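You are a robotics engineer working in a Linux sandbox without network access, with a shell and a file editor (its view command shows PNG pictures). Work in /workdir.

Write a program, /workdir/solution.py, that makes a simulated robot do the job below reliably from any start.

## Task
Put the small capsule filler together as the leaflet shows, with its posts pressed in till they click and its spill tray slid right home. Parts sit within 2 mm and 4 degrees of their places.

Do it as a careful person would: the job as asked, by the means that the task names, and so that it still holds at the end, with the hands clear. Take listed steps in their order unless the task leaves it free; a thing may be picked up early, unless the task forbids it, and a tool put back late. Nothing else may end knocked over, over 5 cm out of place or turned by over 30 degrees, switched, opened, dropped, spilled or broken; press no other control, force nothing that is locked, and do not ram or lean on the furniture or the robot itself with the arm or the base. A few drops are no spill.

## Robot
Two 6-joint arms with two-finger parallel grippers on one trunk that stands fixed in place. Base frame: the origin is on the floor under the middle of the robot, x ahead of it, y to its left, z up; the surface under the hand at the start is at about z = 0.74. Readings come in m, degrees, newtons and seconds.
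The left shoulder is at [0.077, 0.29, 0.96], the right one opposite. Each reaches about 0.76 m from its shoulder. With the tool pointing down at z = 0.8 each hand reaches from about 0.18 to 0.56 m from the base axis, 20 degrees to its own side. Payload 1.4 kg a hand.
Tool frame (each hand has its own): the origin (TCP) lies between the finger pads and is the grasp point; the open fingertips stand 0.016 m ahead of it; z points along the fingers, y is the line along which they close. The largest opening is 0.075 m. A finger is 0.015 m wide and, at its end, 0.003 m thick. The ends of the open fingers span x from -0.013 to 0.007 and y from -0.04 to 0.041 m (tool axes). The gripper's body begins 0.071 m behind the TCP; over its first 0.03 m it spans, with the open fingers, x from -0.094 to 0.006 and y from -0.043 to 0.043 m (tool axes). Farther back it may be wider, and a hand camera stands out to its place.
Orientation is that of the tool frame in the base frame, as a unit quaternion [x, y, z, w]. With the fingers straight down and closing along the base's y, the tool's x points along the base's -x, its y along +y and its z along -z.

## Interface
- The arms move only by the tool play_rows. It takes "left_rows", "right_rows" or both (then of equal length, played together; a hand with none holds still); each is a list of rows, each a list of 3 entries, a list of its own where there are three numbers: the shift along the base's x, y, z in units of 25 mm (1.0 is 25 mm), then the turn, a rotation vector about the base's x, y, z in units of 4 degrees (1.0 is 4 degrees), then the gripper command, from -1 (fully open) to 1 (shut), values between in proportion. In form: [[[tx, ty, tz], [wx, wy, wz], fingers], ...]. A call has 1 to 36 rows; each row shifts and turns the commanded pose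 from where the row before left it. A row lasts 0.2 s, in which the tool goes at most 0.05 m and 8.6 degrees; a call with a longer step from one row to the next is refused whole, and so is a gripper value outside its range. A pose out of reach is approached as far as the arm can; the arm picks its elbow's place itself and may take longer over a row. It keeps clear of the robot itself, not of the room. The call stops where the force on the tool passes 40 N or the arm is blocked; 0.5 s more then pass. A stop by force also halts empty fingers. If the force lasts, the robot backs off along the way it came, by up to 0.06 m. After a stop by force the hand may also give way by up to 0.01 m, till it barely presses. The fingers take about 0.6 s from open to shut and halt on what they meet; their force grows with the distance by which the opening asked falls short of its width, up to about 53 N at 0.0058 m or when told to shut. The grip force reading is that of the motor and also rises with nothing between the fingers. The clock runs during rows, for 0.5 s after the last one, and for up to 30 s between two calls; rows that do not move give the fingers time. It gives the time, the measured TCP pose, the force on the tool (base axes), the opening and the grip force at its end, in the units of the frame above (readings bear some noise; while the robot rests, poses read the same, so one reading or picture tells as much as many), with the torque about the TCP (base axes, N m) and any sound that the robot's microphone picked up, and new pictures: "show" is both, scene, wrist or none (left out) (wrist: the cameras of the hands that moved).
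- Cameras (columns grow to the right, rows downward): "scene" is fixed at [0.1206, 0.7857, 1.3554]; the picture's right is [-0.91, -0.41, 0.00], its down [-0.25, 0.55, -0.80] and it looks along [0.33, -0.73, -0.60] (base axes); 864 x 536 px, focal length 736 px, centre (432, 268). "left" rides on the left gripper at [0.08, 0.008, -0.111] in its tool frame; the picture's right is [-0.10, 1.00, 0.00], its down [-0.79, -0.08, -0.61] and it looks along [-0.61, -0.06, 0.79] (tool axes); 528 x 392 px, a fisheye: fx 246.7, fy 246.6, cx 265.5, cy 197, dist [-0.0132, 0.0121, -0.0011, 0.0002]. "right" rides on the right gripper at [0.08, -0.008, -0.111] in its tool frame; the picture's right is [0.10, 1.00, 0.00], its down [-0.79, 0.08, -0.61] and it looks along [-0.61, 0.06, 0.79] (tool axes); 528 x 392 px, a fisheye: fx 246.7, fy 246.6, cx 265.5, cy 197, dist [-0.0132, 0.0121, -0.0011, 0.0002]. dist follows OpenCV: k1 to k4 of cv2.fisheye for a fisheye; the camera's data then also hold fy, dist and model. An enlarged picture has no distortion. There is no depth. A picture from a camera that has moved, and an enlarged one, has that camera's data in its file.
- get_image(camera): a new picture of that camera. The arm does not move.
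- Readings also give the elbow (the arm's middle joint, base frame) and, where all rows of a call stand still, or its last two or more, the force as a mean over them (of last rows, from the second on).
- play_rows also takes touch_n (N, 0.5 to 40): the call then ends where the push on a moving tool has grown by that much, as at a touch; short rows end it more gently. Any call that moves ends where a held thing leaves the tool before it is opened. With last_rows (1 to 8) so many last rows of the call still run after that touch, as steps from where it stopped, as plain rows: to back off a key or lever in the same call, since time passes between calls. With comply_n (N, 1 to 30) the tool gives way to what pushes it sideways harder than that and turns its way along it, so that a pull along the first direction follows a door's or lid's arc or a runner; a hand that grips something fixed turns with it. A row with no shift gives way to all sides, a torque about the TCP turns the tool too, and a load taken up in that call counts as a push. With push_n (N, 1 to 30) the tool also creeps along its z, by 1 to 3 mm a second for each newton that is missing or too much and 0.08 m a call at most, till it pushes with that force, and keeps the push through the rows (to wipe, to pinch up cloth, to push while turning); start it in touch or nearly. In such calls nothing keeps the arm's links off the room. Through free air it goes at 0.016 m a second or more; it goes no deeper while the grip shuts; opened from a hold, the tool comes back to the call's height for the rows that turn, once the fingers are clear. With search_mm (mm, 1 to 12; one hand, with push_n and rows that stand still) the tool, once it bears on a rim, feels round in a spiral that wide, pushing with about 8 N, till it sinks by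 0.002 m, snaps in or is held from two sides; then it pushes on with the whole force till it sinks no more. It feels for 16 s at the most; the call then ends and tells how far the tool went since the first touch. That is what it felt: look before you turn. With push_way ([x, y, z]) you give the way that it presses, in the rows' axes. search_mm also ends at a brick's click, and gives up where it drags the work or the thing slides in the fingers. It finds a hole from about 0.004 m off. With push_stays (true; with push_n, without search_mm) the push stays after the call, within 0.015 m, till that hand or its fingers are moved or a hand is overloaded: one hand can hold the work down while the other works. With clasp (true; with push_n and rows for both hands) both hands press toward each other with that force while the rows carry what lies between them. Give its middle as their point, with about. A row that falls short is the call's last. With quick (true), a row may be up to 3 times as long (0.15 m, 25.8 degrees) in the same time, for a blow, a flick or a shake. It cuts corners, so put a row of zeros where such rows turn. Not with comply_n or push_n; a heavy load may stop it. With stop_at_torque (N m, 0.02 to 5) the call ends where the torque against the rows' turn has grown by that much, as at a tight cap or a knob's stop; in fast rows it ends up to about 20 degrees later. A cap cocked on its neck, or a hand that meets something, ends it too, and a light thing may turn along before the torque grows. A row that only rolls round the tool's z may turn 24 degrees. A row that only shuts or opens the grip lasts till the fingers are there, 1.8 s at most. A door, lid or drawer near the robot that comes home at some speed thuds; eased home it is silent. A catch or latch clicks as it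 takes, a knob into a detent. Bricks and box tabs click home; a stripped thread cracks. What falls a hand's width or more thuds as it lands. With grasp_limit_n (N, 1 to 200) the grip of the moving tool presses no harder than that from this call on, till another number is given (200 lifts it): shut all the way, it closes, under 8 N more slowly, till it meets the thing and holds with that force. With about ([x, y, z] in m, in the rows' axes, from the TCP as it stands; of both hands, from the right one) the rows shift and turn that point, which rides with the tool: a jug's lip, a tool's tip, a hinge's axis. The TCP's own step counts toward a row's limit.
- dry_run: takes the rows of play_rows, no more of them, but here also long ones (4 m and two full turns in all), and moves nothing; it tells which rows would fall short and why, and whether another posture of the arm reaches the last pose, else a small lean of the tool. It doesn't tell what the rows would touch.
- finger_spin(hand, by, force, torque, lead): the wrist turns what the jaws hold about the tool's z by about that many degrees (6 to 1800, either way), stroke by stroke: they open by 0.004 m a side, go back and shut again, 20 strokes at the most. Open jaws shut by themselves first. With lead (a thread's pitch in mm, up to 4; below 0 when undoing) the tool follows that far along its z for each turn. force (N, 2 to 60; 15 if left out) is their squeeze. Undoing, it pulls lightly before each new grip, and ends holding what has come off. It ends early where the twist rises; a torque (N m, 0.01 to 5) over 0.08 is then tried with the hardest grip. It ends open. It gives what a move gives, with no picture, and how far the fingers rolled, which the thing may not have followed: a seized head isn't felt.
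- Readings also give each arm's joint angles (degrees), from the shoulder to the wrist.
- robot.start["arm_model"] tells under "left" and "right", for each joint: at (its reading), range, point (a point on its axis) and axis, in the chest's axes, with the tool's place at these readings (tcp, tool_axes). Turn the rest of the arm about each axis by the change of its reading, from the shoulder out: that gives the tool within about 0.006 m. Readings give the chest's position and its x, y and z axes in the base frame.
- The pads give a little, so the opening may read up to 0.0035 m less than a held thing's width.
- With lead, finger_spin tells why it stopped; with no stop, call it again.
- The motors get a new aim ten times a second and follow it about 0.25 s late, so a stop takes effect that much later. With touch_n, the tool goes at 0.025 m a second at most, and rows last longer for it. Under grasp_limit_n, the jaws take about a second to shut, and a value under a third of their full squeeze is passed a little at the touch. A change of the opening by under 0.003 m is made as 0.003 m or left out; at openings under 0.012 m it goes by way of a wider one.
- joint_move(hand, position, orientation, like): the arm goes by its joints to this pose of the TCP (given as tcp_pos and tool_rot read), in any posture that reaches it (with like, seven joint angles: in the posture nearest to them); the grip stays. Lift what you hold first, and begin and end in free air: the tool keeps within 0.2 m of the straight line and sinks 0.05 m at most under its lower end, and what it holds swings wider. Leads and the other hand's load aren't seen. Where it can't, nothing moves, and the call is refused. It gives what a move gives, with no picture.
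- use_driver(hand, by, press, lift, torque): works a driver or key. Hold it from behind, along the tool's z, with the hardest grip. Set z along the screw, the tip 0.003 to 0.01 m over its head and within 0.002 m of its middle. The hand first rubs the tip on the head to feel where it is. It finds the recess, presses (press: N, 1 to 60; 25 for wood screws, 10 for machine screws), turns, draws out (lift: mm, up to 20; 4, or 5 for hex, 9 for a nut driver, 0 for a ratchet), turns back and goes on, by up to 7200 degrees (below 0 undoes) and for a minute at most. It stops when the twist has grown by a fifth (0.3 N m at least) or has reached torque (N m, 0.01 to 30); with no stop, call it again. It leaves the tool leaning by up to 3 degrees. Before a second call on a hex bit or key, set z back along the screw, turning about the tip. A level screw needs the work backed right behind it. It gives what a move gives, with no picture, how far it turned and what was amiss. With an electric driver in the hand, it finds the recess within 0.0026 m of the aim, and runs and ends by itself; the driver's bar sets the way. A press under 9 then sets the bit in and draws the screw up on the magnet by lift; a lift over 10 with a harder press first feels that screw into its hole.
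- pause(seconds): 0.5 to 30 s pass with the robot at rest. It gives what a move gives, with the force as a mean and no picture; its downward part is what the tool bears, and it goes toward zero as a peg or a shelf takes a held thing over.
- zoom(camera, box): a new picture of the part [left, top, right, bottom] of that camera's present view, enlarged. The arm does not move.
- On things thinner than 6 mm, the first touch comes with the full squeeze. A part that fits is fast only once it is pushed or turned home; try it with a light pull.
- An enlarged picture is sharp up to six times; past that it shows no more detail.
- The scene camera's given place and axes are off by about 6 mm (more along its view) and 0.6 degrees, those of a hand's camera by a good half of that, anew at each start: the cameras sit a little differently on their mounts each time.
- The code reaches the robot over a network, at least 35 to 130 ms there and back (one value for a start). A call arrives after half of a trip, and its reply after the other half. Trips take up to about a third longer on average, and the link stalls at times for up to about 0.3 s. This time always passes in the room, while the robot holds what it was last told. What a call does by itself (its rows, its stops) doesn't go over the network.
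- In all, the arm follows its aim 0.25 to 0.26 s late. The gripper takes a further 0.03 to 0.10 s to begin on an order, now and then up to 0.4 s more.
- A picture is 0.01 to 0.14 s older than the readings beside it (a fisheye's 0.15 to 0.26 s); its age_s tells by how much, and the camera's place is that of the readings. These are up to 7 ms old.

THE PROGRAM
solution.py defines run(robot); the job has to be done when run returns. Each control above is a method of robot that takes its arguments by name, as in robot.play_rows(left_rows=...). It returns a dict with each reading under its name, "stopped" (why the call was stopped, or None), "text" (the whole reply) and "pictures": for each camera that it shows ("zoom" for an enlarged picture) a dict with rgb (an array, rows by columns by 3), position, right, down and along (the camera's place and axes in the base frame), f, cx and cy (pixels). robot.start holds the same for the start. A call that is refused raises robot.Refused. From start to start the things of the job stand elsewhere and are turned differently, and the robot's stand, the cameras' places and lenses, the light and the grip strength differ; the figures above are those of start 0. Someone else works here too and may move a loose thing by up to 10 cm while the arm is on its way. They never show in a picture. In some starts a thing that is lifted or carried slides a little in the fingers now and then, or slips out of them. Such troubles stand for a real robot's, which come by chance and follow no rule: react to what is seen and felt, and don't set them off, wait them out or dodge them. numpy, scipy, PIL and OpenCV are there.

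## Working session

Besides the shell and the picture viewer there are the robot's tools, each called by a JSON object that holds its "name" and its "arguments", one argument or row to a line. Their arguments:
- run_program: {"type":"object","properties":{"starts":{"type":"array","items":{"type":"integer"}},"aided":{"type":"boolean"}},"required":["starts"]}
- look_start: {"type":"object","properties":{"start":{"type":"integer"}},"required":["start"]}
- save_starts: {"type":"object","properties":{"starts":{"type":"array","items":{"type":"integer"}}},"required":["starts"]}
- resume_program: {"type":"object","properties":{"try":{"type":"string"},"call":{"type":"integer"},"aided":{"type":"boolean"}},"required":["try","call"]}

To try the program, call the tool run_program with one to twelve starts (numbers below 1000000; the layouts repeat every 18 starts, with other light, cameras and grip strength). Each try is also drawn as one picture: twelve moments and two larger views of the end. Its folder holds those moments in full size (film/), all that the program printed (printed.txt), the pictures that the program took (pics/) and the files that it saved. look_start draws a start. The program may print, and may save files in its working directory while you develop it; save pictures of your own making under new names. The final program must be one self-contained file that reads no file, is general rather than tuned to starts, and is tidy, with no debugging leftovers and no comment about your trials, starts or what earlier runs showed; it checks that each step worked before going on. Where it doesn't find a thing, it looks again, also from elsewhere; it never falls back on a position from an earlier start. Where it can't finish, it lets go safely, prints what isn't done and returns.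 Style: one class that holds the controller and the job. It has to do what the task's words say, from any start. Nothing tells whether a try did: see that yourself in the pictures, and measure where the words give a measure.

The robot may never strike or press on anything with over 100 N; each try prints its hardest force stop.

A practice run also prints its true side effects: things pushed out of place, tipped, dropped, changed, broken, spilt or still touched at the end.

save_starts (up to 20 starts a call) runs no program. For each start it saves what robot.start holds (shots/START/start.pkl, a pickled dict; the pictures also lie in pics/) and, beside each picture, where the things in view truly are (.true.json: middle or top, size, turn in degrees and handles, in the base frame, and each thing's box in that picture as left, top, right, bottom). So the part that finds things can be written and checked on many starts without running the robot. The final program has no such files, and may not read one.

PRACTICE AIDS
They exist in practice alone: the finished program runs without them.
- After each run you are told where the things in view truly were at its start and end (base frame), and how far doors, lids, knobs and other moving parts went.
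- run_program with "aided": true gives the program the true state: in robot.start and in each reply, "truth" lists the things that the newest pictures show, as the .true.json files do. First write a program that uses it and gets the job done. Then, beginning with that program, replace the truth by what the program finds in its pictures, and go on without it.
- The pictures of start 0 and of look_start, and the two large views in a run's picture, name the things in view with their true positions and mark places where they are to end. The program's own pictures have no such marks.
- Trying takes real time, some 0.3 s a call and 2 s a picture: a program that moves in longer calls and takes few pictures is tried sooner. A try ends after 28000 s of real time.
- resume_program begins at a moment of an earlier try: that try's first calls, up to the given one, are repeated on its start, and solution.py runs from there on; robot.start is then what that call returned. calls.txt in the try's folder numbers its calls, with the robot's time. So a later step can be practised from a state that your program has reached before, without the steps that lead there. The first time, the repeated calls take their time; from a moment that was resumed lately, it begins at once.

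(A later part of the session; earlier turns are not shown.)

```bash
cd /workdir; sed -n 620,1080p solution.py
```

```text
        kind("spacer", spacer_shape(), 0.47, 0, grips=grips((0, 0, 7), 14, 28, round_about, (4, 13, 22, 32), 13)),
        kind("lying spacer", lying_spacer_shape(), 0.52, 180,
             pose((9 * MM, 0, 7 * MM), turn((0, -90 * DEG, 0))),
             grips=grips((0, 0, 1.5), 14, 28, both_ways, steep) + grips((0, 0, 4), 14, 24, both_ways, steep, cost=1.5)
             + grips((0, 0, 2), 18, 32, (90, -90), leans, cost=1)),
        kind("blue plate", plate_shape(9, "blue"), 0.48, 180, weight=0.7, slack=1.5, grips=plate_grips),
        kind("yellow plate", plate_shape(9, "yellow"), 0.48, 180, weight=0.7, slack=1.5, grips=plate_grips),
        kind("red plate", plate_shape(12, "red"), 0.48, 180, weight=0.9, slack=1.5, grips=plate_grips),
        kind("tamper", tamper_shape(), 0.5, 180, weight=0.5, slack=4, grips=grips((0, 0, 19), 13, 30, both_ways, leans)),
    ]
    return {each.name: each for each in kinds}


# ---- the arms

JOINTS = [0, 1, 3, 4, 5, 6]
STIFFNESS = np.array([80, 80, 80, 10, 10, 10])
FRICTION = np.array([0.27, 0.75, 0.4, 0.35, 0.4, 0.38]) * DEG
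SHOULDER, WRIST = np.arange(6) == 1, np.isin(np.arange(6), (3, 4))
SHAKE = np.array([-1.2, 1.05, -0.9, 0.75, -0.6, 0.45, -0.3, 0]) * DEG
WIDEST = 75
PLATFORM_EDGE = (130, 830)
HAND_BALLS = np.array([(88, 0, -122, 53), (-55, 0, -82, 82), (0, 0, 0, 45)])
PINCH = np.array([1, 0, FINGERTIP - 3]) * MM


def pointing(yaw, lean=0.0, tip=0.0):
    """Tool axes: fingers down, heading by yaw, leaning ahead and to the side (degrees)."""
    return Rotation.from_euler("ZYX", [yaw, -lean, tip], degrees=True).as_matrix() @ np.diag([-1.0, 1, -1])


def grip_pose(grip, stance):
    """The tool's frame for a grip on a thing that rests at a stance."""
    tool = pose((0, 0, 0), pointing(grip.heading, grip.lean, grip.tip))
    tips = np.array([(x, y * grip.width / 2, FINGERTIP) for x in (7, -5) for y in (1, -1)]) * MM
    tool[:3, 3] = grip.place - np.r_[carry(tool, PINCH)[:2], carry(tool, tips)[:, 2].min()]
    return stance @ tool


def read_pose(reply, side):
    return pose(reply[side + "_tcp_pos"], Rotation.from_quat(reply[side + "_tool_rot"]).as_matrix())


def make_arm(start, side):
    model, chest = start["arm_model"][side], np.array(start["chest position"])
    home = pose(model["tcp"] + chest, Rotation.from_matrix(np.transpose(model["tool_axes"])).as_matrix())
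    lens = {key: value for key, value in start["pictures"][side].items() if key != "rgb"}
    mount = inverse(read_pose(start, side)) @ camera_frame(lens)
    points, axes, twists = np.array(model["point"])[JOINTS] + chest, unit(np.array(model["axis"])[JOINTS]), np.zeros((6, 4, 4))
    twists[:, :3, :3], twists[:, :3, 3] = np.cross(np.eye(3), axes[:, None]), np.cross(points, axes)
    return Record(side=side, home=home, zero=np.array(model["at"])[JOINTS] * DEG, limits=np.array(model["range"])[JOINTS].T * DEG,
                  points=points, axes=axes, twists=twists, lines=np.dstack([np.c_[axes, np.zeros(6)], np.c_[points, np.ones(6)]]),
                  lens=lens, given_mount=mount, mount=mount, offsets=np.zeros(6), bias=np.zeros(6), friction=FRICTION.copy(),
                  shift=np.zeros(3), aim=None, opening=WIDEST, held=None, parked=False, adrift=False, barred=[])


def forward(arm, joints):
    """The tool's frame and its Jacobian."""
    angles = (joints - arm.zero)[:, None, None]
    chain = np.eye(4) + np.sin(angles) * arm.twists + (1 - np.cos(angles)) * arm.twists @ arm.twists
    for k in range(1, 6):
        chain[k] = chain[k - 1] @ chain[k]
    tool = chain[-1] @ arm.home
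    axes, points = (chain[:, :3] @ arm.lines).T
    (a, b, c), (x, y, z) = axes, tool[:3, 3:] - points
    tool[:3, 3] += arm.shift
    return tool, np.array([b * z - c * y, c * x - a * z, a * y - b * x, a, b, c])


def read_joints(arm, reply):
    """Joint angles that agree best with their own coarse readings and with the finer reading of the tool's frame."""
    angles = np.array(reply[arm.side + "_joint angles"])[JOINTS] * DEG
    frame, jacobian = forward(arm, angles)
    error, jacobian = difference(pose(arm.shift) @ read_pose(reply, arm.side), frame) / UNITS, jacobian * DEG / UNITS[:, None]
    return angles + np.linalg.solve(jacobian.T @ jacobian + np.eye(6), jacobian.T @ error) * DEG


def swing(arm, point):
    """Where a point of the tool is, and how each joint moves it."""
    tool, jacobian = forward(arm, arm.joints + arm.offsets)
    return carry(tool, point), jacobian[:3] + np.cross(jacobian[3:].T, tool[:3, :3] @ point).T


def bearing(arm, place):
    x, y = np.asarray(place)[:2] - arm.points[0, :2] - arm.shift[:2]
    return np.arctan2(y, x)


def solve(arm, tool, joints=None):
    """Joint angles that put the tool at a frame, and by how much (m) they miss it."""
    if joints is None:
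        azimuth, sense = bearing(arm, carry(tool, (-0.044, 0, -0.16))), np.sign(arm.axes[0, 2])
        roll = wrap(np.arctan2(-tool[0, 1], tool[1, 1]) - azimuth)
        joints = np.array([sense * azimuth, 0.5, 1.7, 0.8, np.pi / 2, -sense * roll])
    for _ in range(16):
        frame, jacobian = forward(arm, joints)
        error = difference(tool, frame)
        if np.abs(error).max() < 3e-5:
            break
        step = np.linalg.solve(jacobian.T @ jacobian + 2e-5 * np.eye(6), jacobian.T @ error)
        joints = joints + step * min(1, 0.5 / np.abs(step).max())
        joints[2] = max(joints[2], 20 * DEG)
    return joints, np.abs(error * (1, 1, 1, 0.2, 0.2, 0.2)).max()


def eased(arm, tool):
    """A pose, leaned about the fingertips as far as it takes to bring it into the arm's range; None if no lean does."""
    pivot, axis = pose(carry(tool, PINCH)), np.cross(unit((tool[:3, 3] - arm.points[0]) * (1, 1, 0)), UP)
    for lean in (0, 2, -2, 4, -4, 7, -7, 11, -11, 16, -16, 22, -22, 30, -30):
        leaned = pivot @ pose(axes=turn(axis * lean * DEG)) @ inverse(pivot) @ tool
        joints, miss = solve(arm, leaned)
        if miss < 2 * MM and (joints - arm.offsets > arm.limits[0]).all() and (joints - arm.offsets < arm.limits[1]).all():
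            return leaned
    return None


def strain(arm, tool):
    """0 for an easy pose, growing toward the ends of the arm's reach, infinite beyond them."""
    shoulder = arm.points[0] + arm.shift
    if not 150 < apart(carry(tool, (-0.044, 0, -0.2)), shoulder) < 560 or apart(carry(tool, arm.mount[:3, 3]), shoulder) < 110:
        return np.inf
    if tool[2, 2] > -0.2:
        return np.inf
    joints, miss = solve(arm, tool)
    joints = joints - arm.offsets
    room = min((joints - arm.limits[0]).min(), (arm.limits[1] - joints).min(), joints[2] - 24 * DEG) / DEG
    balls = (carry(forward(arm, joints)[0], HAND_BALLS[:, :3] * MM) - arm.shift) / MM
    ahead, above = (balls[:, ::2] - PLATFORM_EDGE).clip(0).T
    if miss > 0.5 * MM or room < 4 or (np.hypot(ahead, above) - HAND_BALLS[:, 3]).min() < 6 or balls[:, 0].min() < 75:
        return np.inf
    over_platform = np.clip((HAND_BALLS[:, 3] + 25 - ahead).max() / 25, 0, 1)
    refusals = sum(np.linalg.norm(difference(tool, frame) * (1, 1, 0.3, 0.1, 0.1, 0.1)) < 25 * MM for frame in arm.barred)
    return max(0, 1 - room / 18) * 2 + max(0, 1 - joints[2] / (75 * DEG)) * 2 + over_platform + 4 * refusals


def adjust(arms, sightings):
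    """Fit each arm's joint offsets, camera mount and shift to sightings of the fingers and of things that lie level."""
    marks = {sighting.mark: sighting.frame for sighting in sightings if sighting.mark}
    columns = {arm.side: np.arange(15) + 15 * k for k, arm in enumerate(arms)}
    columns.update({mark: np.arange(3) + 30 + 3 * k for k, mark in enumerate(marks)})

    def errors(x, sighting):
        arm = sighting.arm
        camera, place = nudge(arm.given_mount, x[6:12] * UNITS), np.eye(4)
        if sighting.mark:
            camera = pose(x[12:15] * MM - arm.shift) @ forward(arm, sighting.joints + x[:6] * DEG)[0] @ camera
            place = nudge(marks[sighting.mark], np.r_[x[15:17], 0, 0, 0, x[17]] * UNITS)
        return sighting.weight @ (difference(camera @ sighting.seen, place) / UNITS)

    prior = np.diag(np.r_[np.tile((1, 1.2, 1.2, 3.5, 2.5, 3, 4, 4, 4, 0.4, 0.4, 0.4, 99, 99, 99), 2), np.full(3 * len(marks), 99.0)] ** -2)
    x, terms = np.zeros(len(prior)), []
    for arm in arms:
        x[columns[arm.side]] = np.r_[arm.offsets / DEG, difference(arm.mount, arm.given_mount) / UNITS, arm.shift / MM]
        usual = forward(arm, solve(arm, pose((0.38, 0.6 * arm.points[0, 1], 0.85), pointing(0)))[0])[1]
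        fingertip = np.c_[usual[:3] * DEG / MM, np.zeros((3, 6)), np.eye(3)] / 5
        prior[np.ix_(columns[arm.side], columns[arm.side])] += fingertip.T @ fingertip
    for sighting in sightings:
        used = np.r_[columns[sighting.arm.side], columns.get(sighting.mark, [])].astype(int)
        terms.append((sighting, used, approx_fprime(x[used], errors, 0.01, sighting)))
    for tolerance in (30, 6, 3, 2.5, 2.5):
        normal, gradient = prior.copy(), prior @ x
        for sighting, used, jacobian in terms:
            error = errors(x[used], sighting)
            weight = 1 / (1 + error @ error / tolerance ** 2 / 2)
            normal[np.ix_(used, used)] += weight * jacobian.T @ jacobian
            gradient[used] += weight * jacobian.T @ error
        x -= np.linalg.solve(normal, gradient)
    for arm in arms:
        found = x[columns[arm.side]]
        arm.offsets, arm.mount, arm.shift = found[:6] * DEG, nudge(arm.given_mount, found[6:12] * UNITS), found[12:] * MM
    return [np.linalg.norm(errors(x[used], sighting)) for sighting, used, _ in terms]


TABLE = 0.74
TRAY_FLOOR = TABLE + 4 * MM
Trouble = RuntimeError
SMALL = {"post": ("racked post", "lying post"), "spacer": ("spacer", "lying spacer")}
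BULKY = ("spill tray", "blue plate", "yellow plate", "red plate", "tamper")
AWKWARD = 9
ROLLS = (0, 55, -55)


class Job:
    def __init__(self, robot):
        self.robot = robot
        self.left, self.right = self.arms = [make_arm(robot.start, side) for side in ("left", "right")]
        self.kinds = all_kinds()
        self.things, self.sightings, self.checked = [], [], []
        self.base, self.base_lost, self.last_seen = None, False, {}
        self.noted, self.misses, self.clicked = 0, 0, False
        self.steps = self.leaflet()
        self.read(robot.start)

    # ---- moving

    def read(self, reply):
        self.reply = reply
        self.clicked |= any(sound in str(reply.get("heard")) for sound in ("snap", "click"))
        for arm in self.arms:
            arm.joints = read_joints(arm, reply)
            arm.gap = reply[arm.side + "_finger_gap"] / MM
            arm.aim = arm.joints if arm.aim is None else arm.aim

    def tool(self, arm):
        return forward(arm, arm.joints + arm.offsets)[0]

    def play(self, arm, aims, hold=1):
        """Send joint aims as rows."""
        fingers, rows = float(np.clip(1 - 2 * arm.opening / WIDEST, -1, 1)), []
        for joints in aims:
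            step = difference(forward(arm, joints)[0], forward(arm, arm.aim)[0])
            count = int(max(np.linalg.norm(step[:3]) / 0.048, np.linalg.norm(step[3:]) / (8.3 * DEG))) + 1
            rows += [[(step[:3] / count / 0.025).tolist(), (step[3:] / count / (4 * DEG)).tolist(), fingers]] * count
            arm.aim = joints
        rows += [[[0, 0, 0], [0, 0, 0], fingers]] * hold
        for first in range(0, len(rows), 36):
            self.read(self.robot.play_rows(**{arm.side + "_rows": rows[first:first + 36]}))
            reasons = [self.reply["stopped"]] + [text for key, text in self.reply.items() if "out of reach" in key]
            if any(reasons):
                arm.barred += [forward(arm, arm.aim + arm.offsets)[0]] * any(reasons[1:])
                arm.aim, arm.adrift = arm.joints, True
                raise Trouble(f"the {arm.side} arm stopped: {next(filter(None, reasons))}")
        if self.has_dropped(arm):
            raise Trouble(f"the {arm.held.kind.name} slipped out of the fingers")

    def has_dropped(self, arm):
        return arm.held is not None and arm.gap < arm.held.gap - 3

    def route(self, arm, targets, pace):
        """Joint readings, one for each row, along straight lines through the targets."""
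        joints, route = arm.joints + arm.offsets, []
        for target in (eased(arm, target) for target in targets):
            if target is None:
                raise Trouble(f"a place is out of the {arm.side} arm's reach")
            start, end = forward(arm, joints)[0], solve(arm, target)[0]
            length = np.linalg.norm(target[:3, 3] - start[:3, 3])
            count = int(1.4 * max(length / (pace * MM), np.abs(end - joints).max() / (min(8, 0.4 * pace) * DEG))) + 1
            for share in (1 - np.cos(np.arange(1, count + 1) / count * np.pi)) / 2:
                between = joints + share * (end - joints)
                frame = pose(start[:3, 3] + share * (target[:3, 3] - start[:3, 3]), forward(arm, between)[0][:3, :3])
                exact, miss = solve(arm, frame, between)
                route.append(np.clip((exact if miss < MM else between) - arm.offsets, arm.limits[0] + 2 * DEG, arm.limits[1] - 2 * DEG))
            joints = end
        return route

    def follow(self, arm, route, force=(0, 0, 0), hold=1):
        """Lead the joints along a route, ahead by what their friction and the wanted force (one, or one a row) take."""
        forces = np.broadcast_to(force, (len(route), 3)) + (UP * arm.held.kind.weight if arm.held else 0)
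        last, sense, aims = arm.joints.copy(), np.zeros(6), []
        for joints, push in zip(route, forces):
            moving = np.abs(joints - last) > 0.1 * DEG
            sense[moving], last[moving] = np.sign(joints - last)[moving], joints[moving]
            aims.append(joints + arm.bias + sense * arm.friction + forward(arm, joints + arm.offsets)[1][:3].T @ push / STIFFNESS)
        self.play(arm, aims, hold)
        return sense

    def move(self, arm, *targets, pace=30):
        """A move through free air, from which the arm learns its friction and sag, or after a stop what it is told."""
        arm.parked = False
        start, route = arm.joints, self.route(arm, targets, pace)
        sense = self.follow(arm, route, hold=2)
        if arm.adrift:
            arm.aim, arm.adrift = arm.aim + arm.joints - route[-1], False
        elif not (arm.held and arm.held.kind.weight > 2):
            lag = np.clip(route[-1] - arm.joints, -DEG, DEG) * (np.abs(route[-1] - start) > DEG)
            arm.bias = np.clip(arm.bias + 0.35 * lag, -1.5 * DEG, 1.5 * DEG)
            arm.friction = np.clip(arm.friction + 0.1 * lag * sense, 0.3 * FRICTION, 3 * FRICTION)

    def slide(self, arm, *targets, pace=4, force=(0, 0, 0)):
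        """A slow move that may touch things."""
        self.follow(arm, self.route(arm, targets, pace), force)

    def trim(self, arm, point, goal, within=0.45):
        """Turn the wrist till a dip would take a point of the tool to a goal.

        A joint at rest moves only in jerks, so each try shakes it loose and lets it settle at a corrected aim."""
        tries, bias = np.zeros(6), arm.bias.copy()
        for attempt in range(9):
            place, levers = swing(arm, point)
            levers = levers * (SHOULDER | WRIST)
            wanted = np.linalg.solve(levers.T @ levers + np.diag(np.where(SHOULDER, 0, 0.04 ** 2)), levers.T @ (goal - place))
            wrong = WRIST & (np.abs(wanted) * np.linalg.norm(levers, axis=0) > within * (1 + attempt / 10) * MM)
            if not wrong.any():
                arm.bias = bias.clip(-1.5 * DEG, 1.5 * DEG)
                return
            aim = np.where(wrong, arm.joints + bias + wanted.clip(-2 * DEG, 2 * DEG), arm.aim)
            self.play(arm, [aim + wrong * shake for shake in SHAKE])
            tries += wrong
            bias = np.clip(bias + wrong * (aim - arm.joints - bias).clip(-DEG, DEG) / tries.clip(1, 3), -2 * DEG, 2 * DEG)

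    def dip(self, arm, point, depth):
        """Lower a point of the tool by a depth (mm) with the shoulder alone, whose jerks keep to one line."""
        angle = -depth * MM / swing(arm, point)[1][2, SHOULDER]
        start = np.where(SHOULDER, arm.joints + arm.bias + np.sign(angle) * arm.friction, arm.aim)
        self.play(arm, [start + SHOULDER * angle * share for share in np.linspace(0, 1, 6)[1:]])

    def open(self, arm, opening):
        arm.opening = opening
        self.play(arm, [], hold=4)

    def other(self, arm):
        return self.left if arm is self.right else self.right

    def park(self, *arms):
        for arm in arms:
            if not arm.parked:
                tool = self.tool(arm)
                place = (arm.points[0] + arm.shift)[:2] + (0.22, 0.06 * np.sign(arm.points[0, 1]))
                self.move(arm, raised(tool, max(0, 0.87 - tool[2, 3]) / MM), pose((*place, 0.97), pointing(bearing(arm, place) / DEG)))
                arm.parked = True

    def distances(self, part, frame, ignore=()):
        """How far (mm) a shape at a frame is from each of the things near it."""
        middle, radius = size_of(part)
        return [distance(part, frame, thing.shape, thing.frame) for thing in self.things if all(thing is not other for other in ignore)
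                and apart(carry(frame, middle), thing.frame[:3, 3]) < radius + thing.radius + 25]

    def cost(self, arm, tool, hand, ignore=()):
        """How awkward a pose is, for the arm's reach and for what stands round the hand."""
        effort = strain(arm, tool)
        if effort == np.inf:
            return effort
        over_floor = (carry(tool, hand.points[hand.points[:, 2] < -10 * MM])[:, 2].min() - TRAY_FLOOR) / MM
        effort += min(3, strain(arm, raised(tool, 45))) / 3
        return effort + 3 * np.exp(-np.array([over_floor] + self.distances(hand, tool, ignore)) / 3).sum()

    def travel(self, arm, target, low=30):
        """Go to a pose by the lowest way that is clear, with the other arm out of the way."""
        self.park(self.other(arm))
        start, hand = self.tool(arm), hand_shape(max(arm.gap, arm.opening))
        bodies = [(hand, np.eye(4))] + ([(arm.held.shape, arm.held.grip)] if arm.held else [])

        def room(tool):
            return min(min([(carry(tool @ grip, part.points)[:, 2].min() - TABLE) / MM + 18 - low] + self.distances(part, tool @ grip))
                       for part, grip in bodies)

        wanted, ways = min(18, room(start), room(target)) - 1.5, []
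        for lift in (None, 0, 15, 30, 50, 70, 90):
            height = max(start[2, 3], target[2, 3]) / MM + (lift or 0)
            way = [] if lift is None else [raised(end, height - end[2, 3] / MM) for end in (start, target) if height > end[2, 3] / MM + 1]
            if all(eased(arm, frame) is not None for frame in way):
                ways.append((min(room(forward(arm, joints + arm.offsets)[0]) for joints in self.route(arm, way + [target], 22)), way))
                if ways[-1][0] >= wanted:
                    break
        self.move(arm, *max(ways, key=lambda way: way[0])[1], target, pace=20 if arm.held else 30)

    # ---- looking

    def look(self, arm, points, screened=True):
        """An enlarged view of some points, without what lies behind the fingers or, if screened, behind the assembly."""
        tool = self.tool(arm)
        box = zoom_box(arm.lens, carry(inverse(tool @ arm.mount), points))
        bare = make_view(self.robot.zoom(camera=arm.side, box=box)["pictures"]["zoom"], tool @ arm.mount)
        view = covered(bare, finger_shape(arm.gap), tool)
        view.bare, view.screens = bare, self.known("base") * screened
        return view

    def view_pose(self, arm, centre, height, roll=0, lean=0):
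        """A pose, at most this high (mm) and as near to the wish as the arm allows, whose camera shows a place."""
        options, hand = [], hand_shape(arm.opening)
        for slant in (0, 10, 20, 30, 40):
            for scale in (1, 0.8, 0.6, 1.6):
                for less_roll in (1, 0.5):
                    tool = pose((0, 0, 0), pointing(bearing(arm, centre) / DEG + roll * less_roll, slant))
                    sight = tool[:3, :3] @ (-np.sin(14 * DEG), 0, np.cos(14 * DEG))
                    camera = tool[:3, :3] @ arm.mount[:3, 3]
                    lift = max(height * scale, min(height, 100)) * MM
                    tool[:3, 3] = centre + sight * (lift + camera[2]) / sight[2] - camera
                    outward = (tool[:3, 3] - arm.points[0] - arm.shift)[:2]
                    tool[:2, 3] += unit(outward) * max(0, 0.21 - np.linalg.norm(outward))
                    options.append((abs(slant - lean) / 10 + 6 * abs(1 - scale) + 3 * (1 - less_roll), tool))
        for _, tool in sorted(options, key=lambda option: option[0]):
            if strain(arm, tool) < 2.5 and min(self.distances(hand, tool) + [99]) > 14:
                return tool
        raise Trouble(f"the {arm.side} camera can't be brought over a place")

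    def point_camera(self, arm, centre, *outlook):
        """Bring the hand's camera over a place, or as near to that as the arm will go."""
        try:
            self.travel(arm, self.view_pose(arm, centre, *outlook))
        except Trouble as trouble:
            self.recover(trouble)

    def fits(self, arm, view, sort, frame, reach, yaws, cell, tries=4, share=1.0):
        """The fits of a sort of thing in a view that reach a share of the score that proves it, best first."""
        known = sum(sighting.arm is arm for sighting in self.sightings)
        prior = spread(8, 2.5, sort.slack, 5) if known > 5 else spread(10, 6, 2.5, 4) if known > 2 else spread(12, 10, 5, 5)
        enough = sort.good + 0.12 if self.last_seen and sort.name not in ("base", "racked post", "post") else 0
        needed = sort.good * share * max(0.75, 1 - 0.06 * self.misses)
        if sort.name == "lying post":
            found = streaks(view, carry(frame, size_of(sort.shape)[0]), reach, tries)
            fits = [self.fit_streak(view, sort, score, place, yaw) for score, place, yaw in found if score > needed]
        else:
            fits = search(view, sort.shape, frame, reach, yaws if sort.period else [0], prior, cell, tries, enough)
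        return [fit for fit in fits if fit.score > needed and (sort.part != "spacer" or weakest_side(view, sort.shape, fit.frame) > 0.7 * needed)]

    def fit_streak(self, view, sort, score, place, yaw):
        """A lying post mirrors what is round it. So its streak of light finds it, its edges tell which end is which,
        and what lies under it gives its height and slope."""
        pixel, fits = project(view, place), []
        along, slopes = (np.arange(1, POST_LENGTH, 2) - POST_LENGTH / 2) * MM, np.arange(-24, 25) * DEG
        radii = np.where(np.abs(np.arange(1, POST_LENGTH, 2) - PIN - COLLAR / 2) < 2, 6, 4) * MM
        for axes in (turn(UP * yaw), turn(UP * (yaw + np.pi))):
            for _ in range(2):
                heights = (self.ground(place - np.outer(along, axes[:, 0])) + radii - np.outer(np.sin(slopes), along)).max(1)
                place = on_plane(view, pixel, heights.min())
            middle = pose(place, axes @ turn((0, slopes[heights.argmin()] - np.pi / 2, 0)))
            starts = [middle @ pose(UP * (shift - POST_LENGTH / 2) * MM) for shift in (-8, -4, 0, 4, 8)]
            fits += [refine([(view, sort.shape)], start, spread(3, 1, 1.5, 2)) for start in starts]
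        return Record(**{**vars(best_fit(fits)), "score": score})

    def ground(self, places):
        """The height of the low things, or else of the table, under each of some places."""
        points = (places[:, None] * (1, 1, 0) + np.outer(TABLE + np.arange(0.5, 30) * MM, UP)).reshape(-1, 3)
        under = [hidden(points, points[0] + 99 * UP, thing.shape, thing.frame) for thing in self.things if not thing.kind.lies]
        return TABLE + np.any(under, 0).reshape(len(places), -1).sum(1) % 30 * MM

    def sweep(self, arm, name, centre, reach, height):
        """Look from high up for a big thing within reach (mm) of a place, and note it."""
        sort = self.kinds[name]
        size = size_of(sort.shape)[1]
        self.point_camera(arm, centre, height, ROLLS[self.misses % 3])
        view = self.look(arm, circle(centre, min(reach + size, 280)), False)
        for fit in self.fits(arm, view, sort, pose(centre), reach, range(0, sort.period, 3), max(2.5, size / 50), 5)[:1]:
            self.note(name, fit.frame, fit.score)

    def comb(self, arm, names, centre, close=False):
        """Note the small things of these sorts that lie round a place; a close look overrules those from afar."""
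        height, reach, cell = (70, 30, 0.7) if close else (170, 120, 1.0)
        self.point_camera(arm, centre, height, ROLLS[self.misses % 3])
        view = self.look(arm, circle(centre, reach + 1.5 * max(size_of(self.kinds[name].shape)[1] for name in names)), False)
        if close:
            self.forget(*(thing for thing in self.known(*names) if apart(self.middle(thing), centre) < 12))
            self.checked.append(centre)
        for name in names:
            sort, on_top = self.kinds[name], centre[2] > TABLE + 10 * MM
            screens = [(self.kinds[step.name].shape, self.base.frame @ step.home) for step in self.steps[1:] if step.done]
            screens += [(thing.shape, thing.frame) for thing in self.known(*BULKY, *["racked post"] * sort.lies)]
            screens += [(base.shape, base.frame) for base in self.known("base") if not on_top and sort.part == "spacer"]
            for screen in screens:
                view = covered(view, *screen)
            yaws = range(0, sort.period, int(120 / size_of(sort.shape)[1]) + 1)
            for fit in self.fits(arm, view, sort, pose(centre) @ sort.rest, reach, yaws, cell, 4 if close else 7, 1 if close else 0.86):
                self.note(name, fit.frame, fit.score).sure = close
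            self.weed(names)

    def weed(self, names):
        """Forget sightings of small things that can't be right, and all but the best of those at one place."""
        kept, sockets = [], [socket.frame[:3, 3] for socket in self.known("socket")]
        for thing in sorted(self.known(*names), key=lambda thing: -thing.sure - thing.score + 0.08 * thing.kind.lies):
            place, racked = self.middle(thing), thing.kind.name == "racked post"
            taken = [self.middle(other) for other in kept] + self.checked * (not thing.sure) + sockets * ("spacer" in names)
            room = min(distance(thing.shape, thing.frame, card.shape, card.frame) for card in self.known("leaflet"))
            astray = racked and sockets and min(apart(place, socket) for socket in sockets) > 12
            if room < 0 or astray or any(apart(place, other) < 12 for other in taken):
                self.forget(thing)
            else:
                kept.append(thing)

    def haunts(self, centre):
        """Places at which to look for a thing: round where it was, on the assembly, and then all over the bench."""
```

```bash
cd /workdir; sed -n 1080,1450p solution.py
```

```text
        """Places at which to look for a thing: round where it was, on the assembly, and then all over the bench."""
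        near = [centre + np.r_[shift, 0] * MM for shift in ((0, 0), (-70, 0), (50, 80), (50, -80), (-50, 120), (-50, -120))]
        far = [np.array((x, y, centre[2])) for x in (0.3, 0.48) for y in np.arange(-0.45, 0.46, 0.15)]
        on_top = [raised(base.frame, height)[:3, 3] for base in self.known("base") if self.steps[0].done for height in (BASE_TOP + 3,)]
        return near[:1] + sorted(near[1:] + on_top, key=lambda place: apart(place, centre)) + sorted(far, key=lambda place: apart(place, centre))

    def seek(self, arm, name, centre, reach=130, count=1):
        """The things of a sort that are known, after a search if these are fewer than a count."""
        names = SMALL.get(name, (name,))
        for k, place in enumerate(self.haunts(centre)):
            if len(self.known(*names)) >= count:
                break
            looker, before = self.nearer(arm, place), self.noted
            self.comb(looker, names, place) if name in SMALL else self.sweep(looker, name, place, reach, 160 if k else 255)
            for thing in self.known(*names) * (name in SMALL):
                if thing.number > before and thing.kind.name != "racked post":
                    self.check(arm, thing)
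        if not self.known(*names):
            self.checked, self.misses = [], self.misses + 1
            raise Trouble(f"the {name} was not found")
        return self.known(*names)

    def check(self, arm, thing):
        """Look closely at the place of a small thing, and note what is there in its stead."""
        place = (thing.frame @ inverse(thing.kind.rest))[:3, 3]
        self.forget(thing)
        self.comb(self.nearer(arm, place), SMALL[thing.kind.part], np.r_[self.middle(thing)[:2], np.clip(place[2], TRAY_FLOOR, TABLE + 0.02)], True)

    def nearer(self, arm, place):
        """An arm, or the other one if a place is too far for the first."""
        return arm if apart(place, arm.points[0]) < max(500, apart(place, self.other(arm).points[0])) else self.other(arm)

    def note(self, name, frame, score=1.0):
        sort = self.kinds[name]
        middle, radius = size_of(sort.shape)
        self.noted += 1
        thing = Record(kind=sort, shape=sort.shape, frame=frame, score=score, number=self.noted,
                       radius=radius + np.linalg.norm(middle) / MM, guided=False, sure=False, tries=0)
        self.things.append(thing)
        return thing

    def forget(self, *things):
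        self.things = [thing for thing in self.things if all(thing is not other for other in things)]

    def known(self, *names):
        return [thing for thing in self.things if thing.kind.name in names]

    def middle(self, thing):
        return carry(thing.frame, size_of(thing.shape)[0])

    def locate(self, arm, thing, reach=14):
        """Correct a thing's place from where the hand is now; false if it is not there."""
        radius = size_of(thing.shape)[1]
        view = self.look(arm, extent(thing.shape, thing.frame, reach + 4), thing is not self.base)
        fits = self.fits(arm, view, thing.kind, thing.frame, reach, range(-9, 10, 3), min(1.5, 0.4 + radius / 60), 3,
                         0.7 if thing.kind.name == "lying post" else 1)
        if fits:
            thing.frame, thing.score = fits[0].frame, fits[0].score
        return bool(fits)

    # ---- learning where the hands truly are

    def sight(self, arm, fit, view, mark=None, height=TABLE):
        """Learn from a fit of the fingers, or of a marked thing that lies level."""
        tilt = 0.3 if height == TABLE else 0.8
        covariance = np.linalg.inv(fit.info * np.outer(UNITS, UNITS) + 1e-4 * np.eye(6))
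        covariance += np.diag(np.square((0.7, 0.7, 0.7, tilt, tilt, 0.2) if mark else (0.1, 0.1, 0.1, 0.4, 0.4, 0.4)))
        seen = inverse(view.camera) @ fit.frame
        self.sightings.append(Record(arm=arm, mark=mark, joints=arm.joints, seen=seen,
                                     frame=flat_pose(*fit.frame[:2, 3], height, heading(fit.frame)),
                                     weight=np.linalg.inv(np.linalg.cholesky(covariance))))
        errors = adjust(self.arms, self.sightings)
        frame = self.tool(arm) @ arm.mount @ seen
        return flat_pose(*frame[:2, 3], height, heading(frame))

    def find_fingers(self, arm):
        sights = []
        for opening in (18, WIDEST):
            self.open(arm, opening)
            view = self.look(arm, carry(self.tool(arm), block((-15, 20), (-58, 58), (-45, 25)).corners)).bare
            view.camera = arm.mount
            sights.append((view, finger_shape(arm.gap)))
        guesses = [pose(np.array([x, y, 0]) * MM) for x in range(-12, 13, 4) for y in range(-8, 9, 4)]
        fits = [refine(sights, guess, spread(5, 5, 0.4, 0.4), 2.5, np.eye(4)) for guess in guesses]
        fit = max(fits, key=lambda fit: fit.score)
        if fit.score > 0.5:
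            self.sight(arm, fit, sights[0][0])

    def calibrate(self, arm, name, centre, views):
        """Find a thing that lies level at the height of a place and look at it from several sides: (height, roll, lean) each."""
        for view_height, roll, lean in views:
            thing = self.seek(arm, name, centre, 170)[0]
            self.point_camera(arm, self.middle(thing), view_height, roll, lean)
            view = self.look(arm, extent(thing.shape, thing.frame, 35), False)
            yaws = [flip + yaw for flip in ((0, 180) if name == "base" else (0,)) for yaw in range(-9, 10, 3)]
            fit = next(iter(self.fits(arm, view, thing.kind, thing.frame, 45, yaws, 2, 5)), None)
            if fit is None:
                self.forget(thing)
                continue
            own = [sighting.mark for sighting in self.sightings if sighting.arm is arm]
            moved = len(own) > 3 and thing.number in own and apart(fit.frame[:3, 3], thing.frame[:3, 3]) > 15
            if moved or abs(wrap(heading(fit.frame) - heading(thing.frame))) > 1:
                thing.number = self.noted = self.noted + 1
            thing.frame = self.sight(arm, fit, view, thing.number, centre[2])
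        return self.seek(arm, name, centre, 170)[0]

    def complete_rack(self, tray):
        """The posts stand in a row of sockets along one end of their tray: note all four at the end where some were seen."""
        seen = self.known("racked post")
        rows = [carry(tray.frame, np.array([(x, y, 4) for x in SOCKET_PLACES]) * MM) for y in (SOCKET_ROW, -SOCKET_ROW)]
        row = max(rows, key=lambda row: sum(apart(place, post.frame[:3, 3]) < 15 for place in row for post in seen))
        self.forget(*seen)
        for place in row:
            self.note("socket", pose(place))
            self.note("racked post", pose(place))
        self.weed(SMALL["spacer"])

    def survey_tray(self, arm, name, parts):
        """Find an arm's tray and the big parts on it, and calibrate the arm on the first of them; gives the floor's middle."""
        self.park(*self.arms)
        self.find_fingers(arm)
        tray = self.seek(arm, name, np.array([0.41, arm.points[0, 1], TABLE]), 160)[0]
        self.forget(tray)
        centre = np.r_[tray.frame[:2, 3], TRAY_FLOOR]
        self.calibrate(arm, parts[0], centre, [(160, 0, 0), (100, 70, 0), (100, -70, 0), (100, 0, 20), (100, 0, 0)])
        tray = self.seek(arm, name, np.r_[centre[:2], TABLE], 60)[0]
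        tray.frame = flat_pose(*tray.frame[:2, 3], TABLE, heading(tray.frame))
        for part in parts:
            self.seek(arm, part, centre, 170)
        return np.r_[tray.frame[:2, 3], TRAY_FLOOR]

    def survey(self):
        """Find the trays, the base and the loose parts, and calibrate both hands on them."""
        self.things = []
        plates = self.survey_tray(self.right, "plate tray", ("red plate", "yellow plate", "blue plate", "tamper"))
        posts = self.survey_tray(self.left, "post tray", ("spill tray",))
        self.last_seen = {step.name: posts if step.arm is self.left else plates for step in self.steps}
        self.note("leaflet", pose(np.r_[(plates + posts)[:2] / 2 + (0.23, 0), TABLE]))
        for x, y in ((-90, 100), (90, 100), (90, -100), (-90, -100)):
            self.comb(self.left, SMALL["spacer"] + ("racked post",), posts + np.array([x, y, 0]) * MM)
        self.complete_rack(self.known("post tray")[0])
        for arm in self.arms:
            self.base = self.calibrate(arm, "base", np.r_[(plates + posts)[:2] / 2, TABLE], [(75, 0, 0), (80, 60, 0), (80, -60, 0), (70, 0, 20)])

    # ---- taking and putting

    def stance(self, arm, sort, frame):
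        """Where a thing at a frame rests; a round thing is taken to face away from the arm."""
        stance = frame @ inverse(sort.rest)
        return stance if sort.period else stance @ flat_pose(0, 0, 0, bearing(arm, stance[:3, 3]) - heading(stance))

    def blindness(self, arm, tool, hand, thing, frame):
        """How badly the hand's camera would see the base and a thing just over a low seat at a frame."""
        base, tool = self.base, raised(tool, 8)
        place = carry(inverse(base.frame), frame[:3, 3]) / MM
        if thing is base or np.hypot(*place[:2]) > 75 or place[2] > BASE_TOP + 1:
            return 0
        eye = carry(tool, arm.mount[:3, 3])
        of_thing = hidden(carry(raised(frame, 14), thing.shape.points), eye, base.shape, base.frame, 2).mean()
        of_base = hidden(carry(base.frame, base.kind.shape.points), eye, Record(solids=hand.solids[:-1]), tool).mean()
        return 6 * of_thing + 40 * max(0, of_base - 0.45)

    def best_place(self, arm, thing, grip, hand, places, bound=np.inf):
        """The cheapest (cost, frame) of places, each a (cost, frame), for a thing held at a grip."""
        best = (bound, None)
        for price, frame in sorted(places, key=lambda place: place[0]):
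            tool = frame @ inverse(grip)
            price += self.cost(arm, tool, hand, [thing]) if price < best[0] else 0
            price += self.blindness(arm, tool, hand, thing, frame) if price < best[0] else 0
            best = (price, frame) if price < best[0] else best
        return best

    def plan(self, arm, thing, places, frame=None):
        """The (cost, grip) that best suits both the taking of a thing, where it is or at a frame, and one of its places."""
        stance = self.stance(arm, thing.kind, thing.frame if frame is None else frame)
        hands, options = {opening: hand_shape(opening) for opening in {grip.opening for grip in thing.kind.grips}}, []
        for grip in thing.kind.grips:
            tool = grip_pose(grip, stance)
            options.append((grip.cost + self.cost(arm, tool, hands[grip.opening], [thing]), grip, tool))
        best = (np.inf, None)
        for price, grip, tool in sorted(options, key=lambda option: option[0]):
            if price < best[0]:
                hold = inverse(tool) @ stance @ thing.kind.rest
                more, place = self.best_place(arm, thing, hold, hands[grip.opening], places, best[0] - price)
                best = best if place is None else (price + more, grip)
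        return best

    def approach(self, arm, thing, places):
        """Hover over a thing and see that it is still there; gives the grip, or None if the thing is gone."""
        for _ in range(4):
            price, grip = self.plan(arm, thing, places)
            if price > 3 * AWKWARD:
                self.forget(thing)
                raise Trouble(f"there is no way to take the {thing.kind.name}")
            tool = grip_pose(grip, self.stance(arm, thing.kind, thing.frame))
            hover = (carry(thing.frame, thing.shape.points)[:, 2].max() - carry(tool, PINCH)[2]) / MM + 8
            arm.opening = grip.opening
            self.travel(arm, raised(tool, hover + 17))
            if not self.locate(arm, thing):
                return None
            truer = grip_pose(grip, self.stance(arm, thing.kind, thing.frame))
            if np.abs(difference(truer, tool) / UNITS).max() < 8:
                self.move(arm, raised(truer, hover), pace=12)
                return grip if self.locate(arm, thing, 6) else None
        return None

    def take(self, arm, thing, grip):
        """Go down round a thing and shut the fingers on it; false if they came up empty."""
        stance = self.stance(arm, thing.kind, thing.frame)
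        tool, frame = grip_pose(grip, stance), stance @ thing.kind.rest
        self.move(arm, raised(tool, 3), pace=8)
        self.trim(arm, PINCH, carry(tool, PINCH), 1.5)
        for _ in range(3):
            height = difference(self.tool(arm), tool)[2] / MM
            if height > 1.2:
                self.dip(arm, PINCH, height + 0.3)
        return self.shut(arm, thing, frame, grip)

    def shut(self, arm, thing, frame, grip):
        self.open(arm, 0)
        if not max(3.5, grip.width - 6) < arm.gap < grip.width + 2:
            self.open(arm, grip.opening)
            self.rise(arm)
            return False
        pinched = carry(inverse(frame), carry(grip_pose(grip, frame @ inverse(thing.kind.rest)), PINCH))
        thing.grip, thing.gap, thing.opening = inverse(self.tool(arm)) @ frame, arm.gap, grip.opening
        thing.grip[1, 3] -= carry(thing.grip, pinched)[1]
        self.forget(thing)
        if thing.kind.name == "racked post":
            thing.kind = self.kinds["post"]
        if thing.kind.part in SMALL:
            thing.shape = self.kinds["lying " + thing.kind.part].shape
        arm.held, thing.score = thing, 0
        return True

    def release(self, arm, rise=30):
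        """Open the fingers and lift them off; gives the thing."""
        thing = arm.held
        thing.frame, arm.held = self.tool(arm) @ thing.grip, None
        arm.opening = min(thing.opening, thing.gap + 12)
        self.follow(arm, [arm.joints] * 3)
        self.move(arm, raised(self.tool(arm), rise), pace=8)
        return thing

    def rise(self, arm):
        """Lift the hand straight up till it and its load clear the posts."""
        tool = self.tool(arm)
        lowest = carry(tool @ arm.held.grip, arm.held.shape.points)[:, 2].min() if arm.held else carry(tool, PINCH)[2]
        height = POST_TOP + 18 - (lowest - TABLE) / MM
        if height > 0:
            self.move(arm, raised(tool, height), pace=8)

    def free_places(self, thing):
        """(cost, frame) of a few clear places on the trays where a thing could be laid, turned every way."""
        sort, spots = thing.kind, []
        if sort.name == "post":
            return [(0, socket.frame @ flat_pose(0, 0, 0, yaw * DEG)) for socket in self.known("socket") for yaw in range(0, 360, 30)
                    if all(apart(socket.frame[:3, 3], post.frame[:3, 3]) > 20 for post in self.known("racked post"))]
        trays, size = self.known("post tray", "plate tray"), size_of(sort.shape)[1]
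        disc = shape([ring(0, 0, 5, size)], [cylinder(size, 0, 20)])
        for tray in trays:
            steps = np.linspace(size - 115, 115 - size, 7)
            for place in carry(tray.frame, np.array(lattice(steps, steps, 4)) * MM):
                near = np.array(self.distances(disc, pose(place), [thing, *trays]))
                reach = min(apart(place, arm.points[0]) for arm in self.arms)
                spots.append((4 * np.exp(-near / 12).sum() + ((reach - 340) / 80) ** 2 + apart(place, thing.frame[:3, 3]) / 400, place))
        chosen = []
        for price, place in sorted(spots, key=lambda spot: spot[0]):
            if len(chosen) < 4 and all(apart(place, other) > 70 for _, other in chosen):
                chosen.append((price, place))
        return [(price, flat_pose(*place, yaw * DEG) @ sort.rest) for price, place in chosen for yaw in range(0, 360, 30)]

    def put_down(self, arm, places):
        """Lay the held thing at the best of some places, and note it there."""
        held = arm.held
        place = self.best_place(arm, held, held.grip, hand_shape(held.opening), places)[1]
        if place is None:
            place = self.tool(arm) @ held.grip
            place = raised(place, (TRAY_FLOOR - carry(place, held.shape.points)[:, 2].min()) / MM)
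        tool = place @ inverse(held.grip)
        self.travel(arm, raised(tool, 20))
        self.slide(arm, raised(tool, -2), pace=3)
        self.note("racked post" if held.kind.name == "post" else held.kind.name, place)
        self.release(arm)

    def recover(self, trouble):
        """After a mishap: take note of a lost part, leave one that is in its guides, and lift the hands clear."""
        print("Trying again:", trouble)
        for arm in self.arms:
            try:
                if self.has_dropped(arm):
                    self.last_seen[arm.held.kind.part] = np.r_[(self.tool(arm) @ arm.held.grip)[:2, 3], TRAY_FLOOR]
                    arm.held, self.checked = None, []
                    next(step for step in self.steps if not step.done).dropped = True
                elif arm.held and (arm.held.guided or arm.held is self.base):
                    self.release(arm)
                if not arm.parked:
                    self.rise(arm)
            except (Trouble, self.robot.Refused) as further:
                print("And:", further)

    # ---- the base

    def base_places(self):
        """Where the base could stand, in easy reach of both hands and with its open side toward the left one."""
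        trays = np.array([tray.frame[:3, 3] for tray in self.known("post tray", "plate tray")])
        room_needed = joined(self.base.kind.shape, self.kinds["spill tray"].shape, (0, -56, BASE_TOP))
        places = []
        for x in trays[:, 0].min() + np.arange(-0.05, 0.08, 0.02):
            for y in trays[:, 1].mean() + np.arange(-0.06, 0.061, 0.015):
                frame = flat_pose(x, y, TABLE, bearing(self.right, (x, y)) + np.pi)
                reach = np.array([apart((x, y), arm.points[0]) for arm in self.arms])
                near = np.array(self.distances(room_needed, frame, [self.base]))
                places.append((np.sum(((reach - 390) / (55, 100)) ** 2) + 4 * np.exp(-near / 9).sum() + max(0, 0.335 - x) / 0.008, frame))
        return sorted(places, key=lambda place: place[0])

    def place_base(self):
        """Carry the base, just above the table, to where both hands can work on it."""
        arm = self.left
        for _ in range(5):
            if not self.known("base"):
                self.base = self.calibrate(arm, "base", np.r_[self.base.frame[:2, 3], TABLE], [(70, 0, 10)])
            base, goal = self.base, self.base_places()[0][1]
            if apart(goal[:3, 3], base.frame[:3, 3]) < 25 and abs(wrap(heading(goal) - heading(base.frame))) < 15 * DEG:
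                return
            places = [(abs(off) / 12, goal @ flat_pose(0, 0, 0, off * DEG)) for off in (0, 10, -10, 45, -45, 90, -90)]
            arm = min(self.arms, key=lambda arm: self.plan(arm, base, places)[0])
            grip = self.approach(arm, base, places)
            if grip and self.take_base(arm, grip):
                tool = self.best_place(arm, base, base.grip, hand_shape(WIDEST), places + [(99, base.frame)])[1] @ inverse(base.grip)
                self.move(arm, raised(self.tool(arm), 12), pace=5)
                self.travel(arm, raised(tool, 12), low=8)
                self.slide(arm, raised(tool, -2), pace=3)
                self.release(arm)
            self.forget(base)
        raise Trouble("the base could not be set in place")

    def take_base(self, arm, grip):
        """Hook one finger over the base's front, set the other down behind the back stop, and shut them."""
        base = self.base
        tool = grip_pose(grip, base.frame)
        front = -base.frame[:3, 1] * MM
        self.move(arm, raised(pose(3 * front) @ tool, 7), pace=5)
        self.slide(arm, raised(pose(-4 * front) @ tool, 7), pace=3)
        self.slide(arm, raised(pose(-4 * front) @ tool, -5), pace=3)
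        return self.shut(arm, base, base.frame, grip)

    # ---- fitting parts

    def route_for(self, step, thing, seats):
        """The arm that is to take a thing and the places it may go to: its seats, or where it would lie better for taking again."""
        arm = step.arm
        if thing.kind.name == "lying spacer":
            ends = (thing.frame, thing.frame @ pose((0, 0, SPACER_LENGTH * MM), turn((np.pi, 0, 0))))
            thing.frame = min(ends, key=lambda frame: self.plan(arm, thing, seats, frame)[0])
        price = self.plan(arm, thing, seats)[0]
        if price > AWKWARD and thing.kind.name != "racked post":
            stops = [(cost + self.plan(arm, thing, seats, frame)[0], frame) for cost, frame in self.free_places(thing)]
            prices = [self.plan(each, thing, stops)[0] for each in self.arms]
            if min(prices) < price:
                return self.arms[np.argmin(prices)], stops
        return arm, seats

    def fetch(self, step):
        """Pick up a part in a way that suits one of its seats. One that was dropped is looked for and taken first."""
        seats = [(price, self.base.frame @ seat) for price, seat in step.seats]
        for _ in range(12):
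            count = sum(each.name == step.name and not each.done for each in self.steps) if step.dropped else 1
            things, step.dropped = self.seek(step.arm, step.name, self.last_seen[step.name], count=count), False
            thing = min(things, key=lambda thing: thing.tries + apart(self.middle(thing), self.base.frame[:3, 3]) / 2000 - thing.sure / 2)
            thing.tries += 1
```

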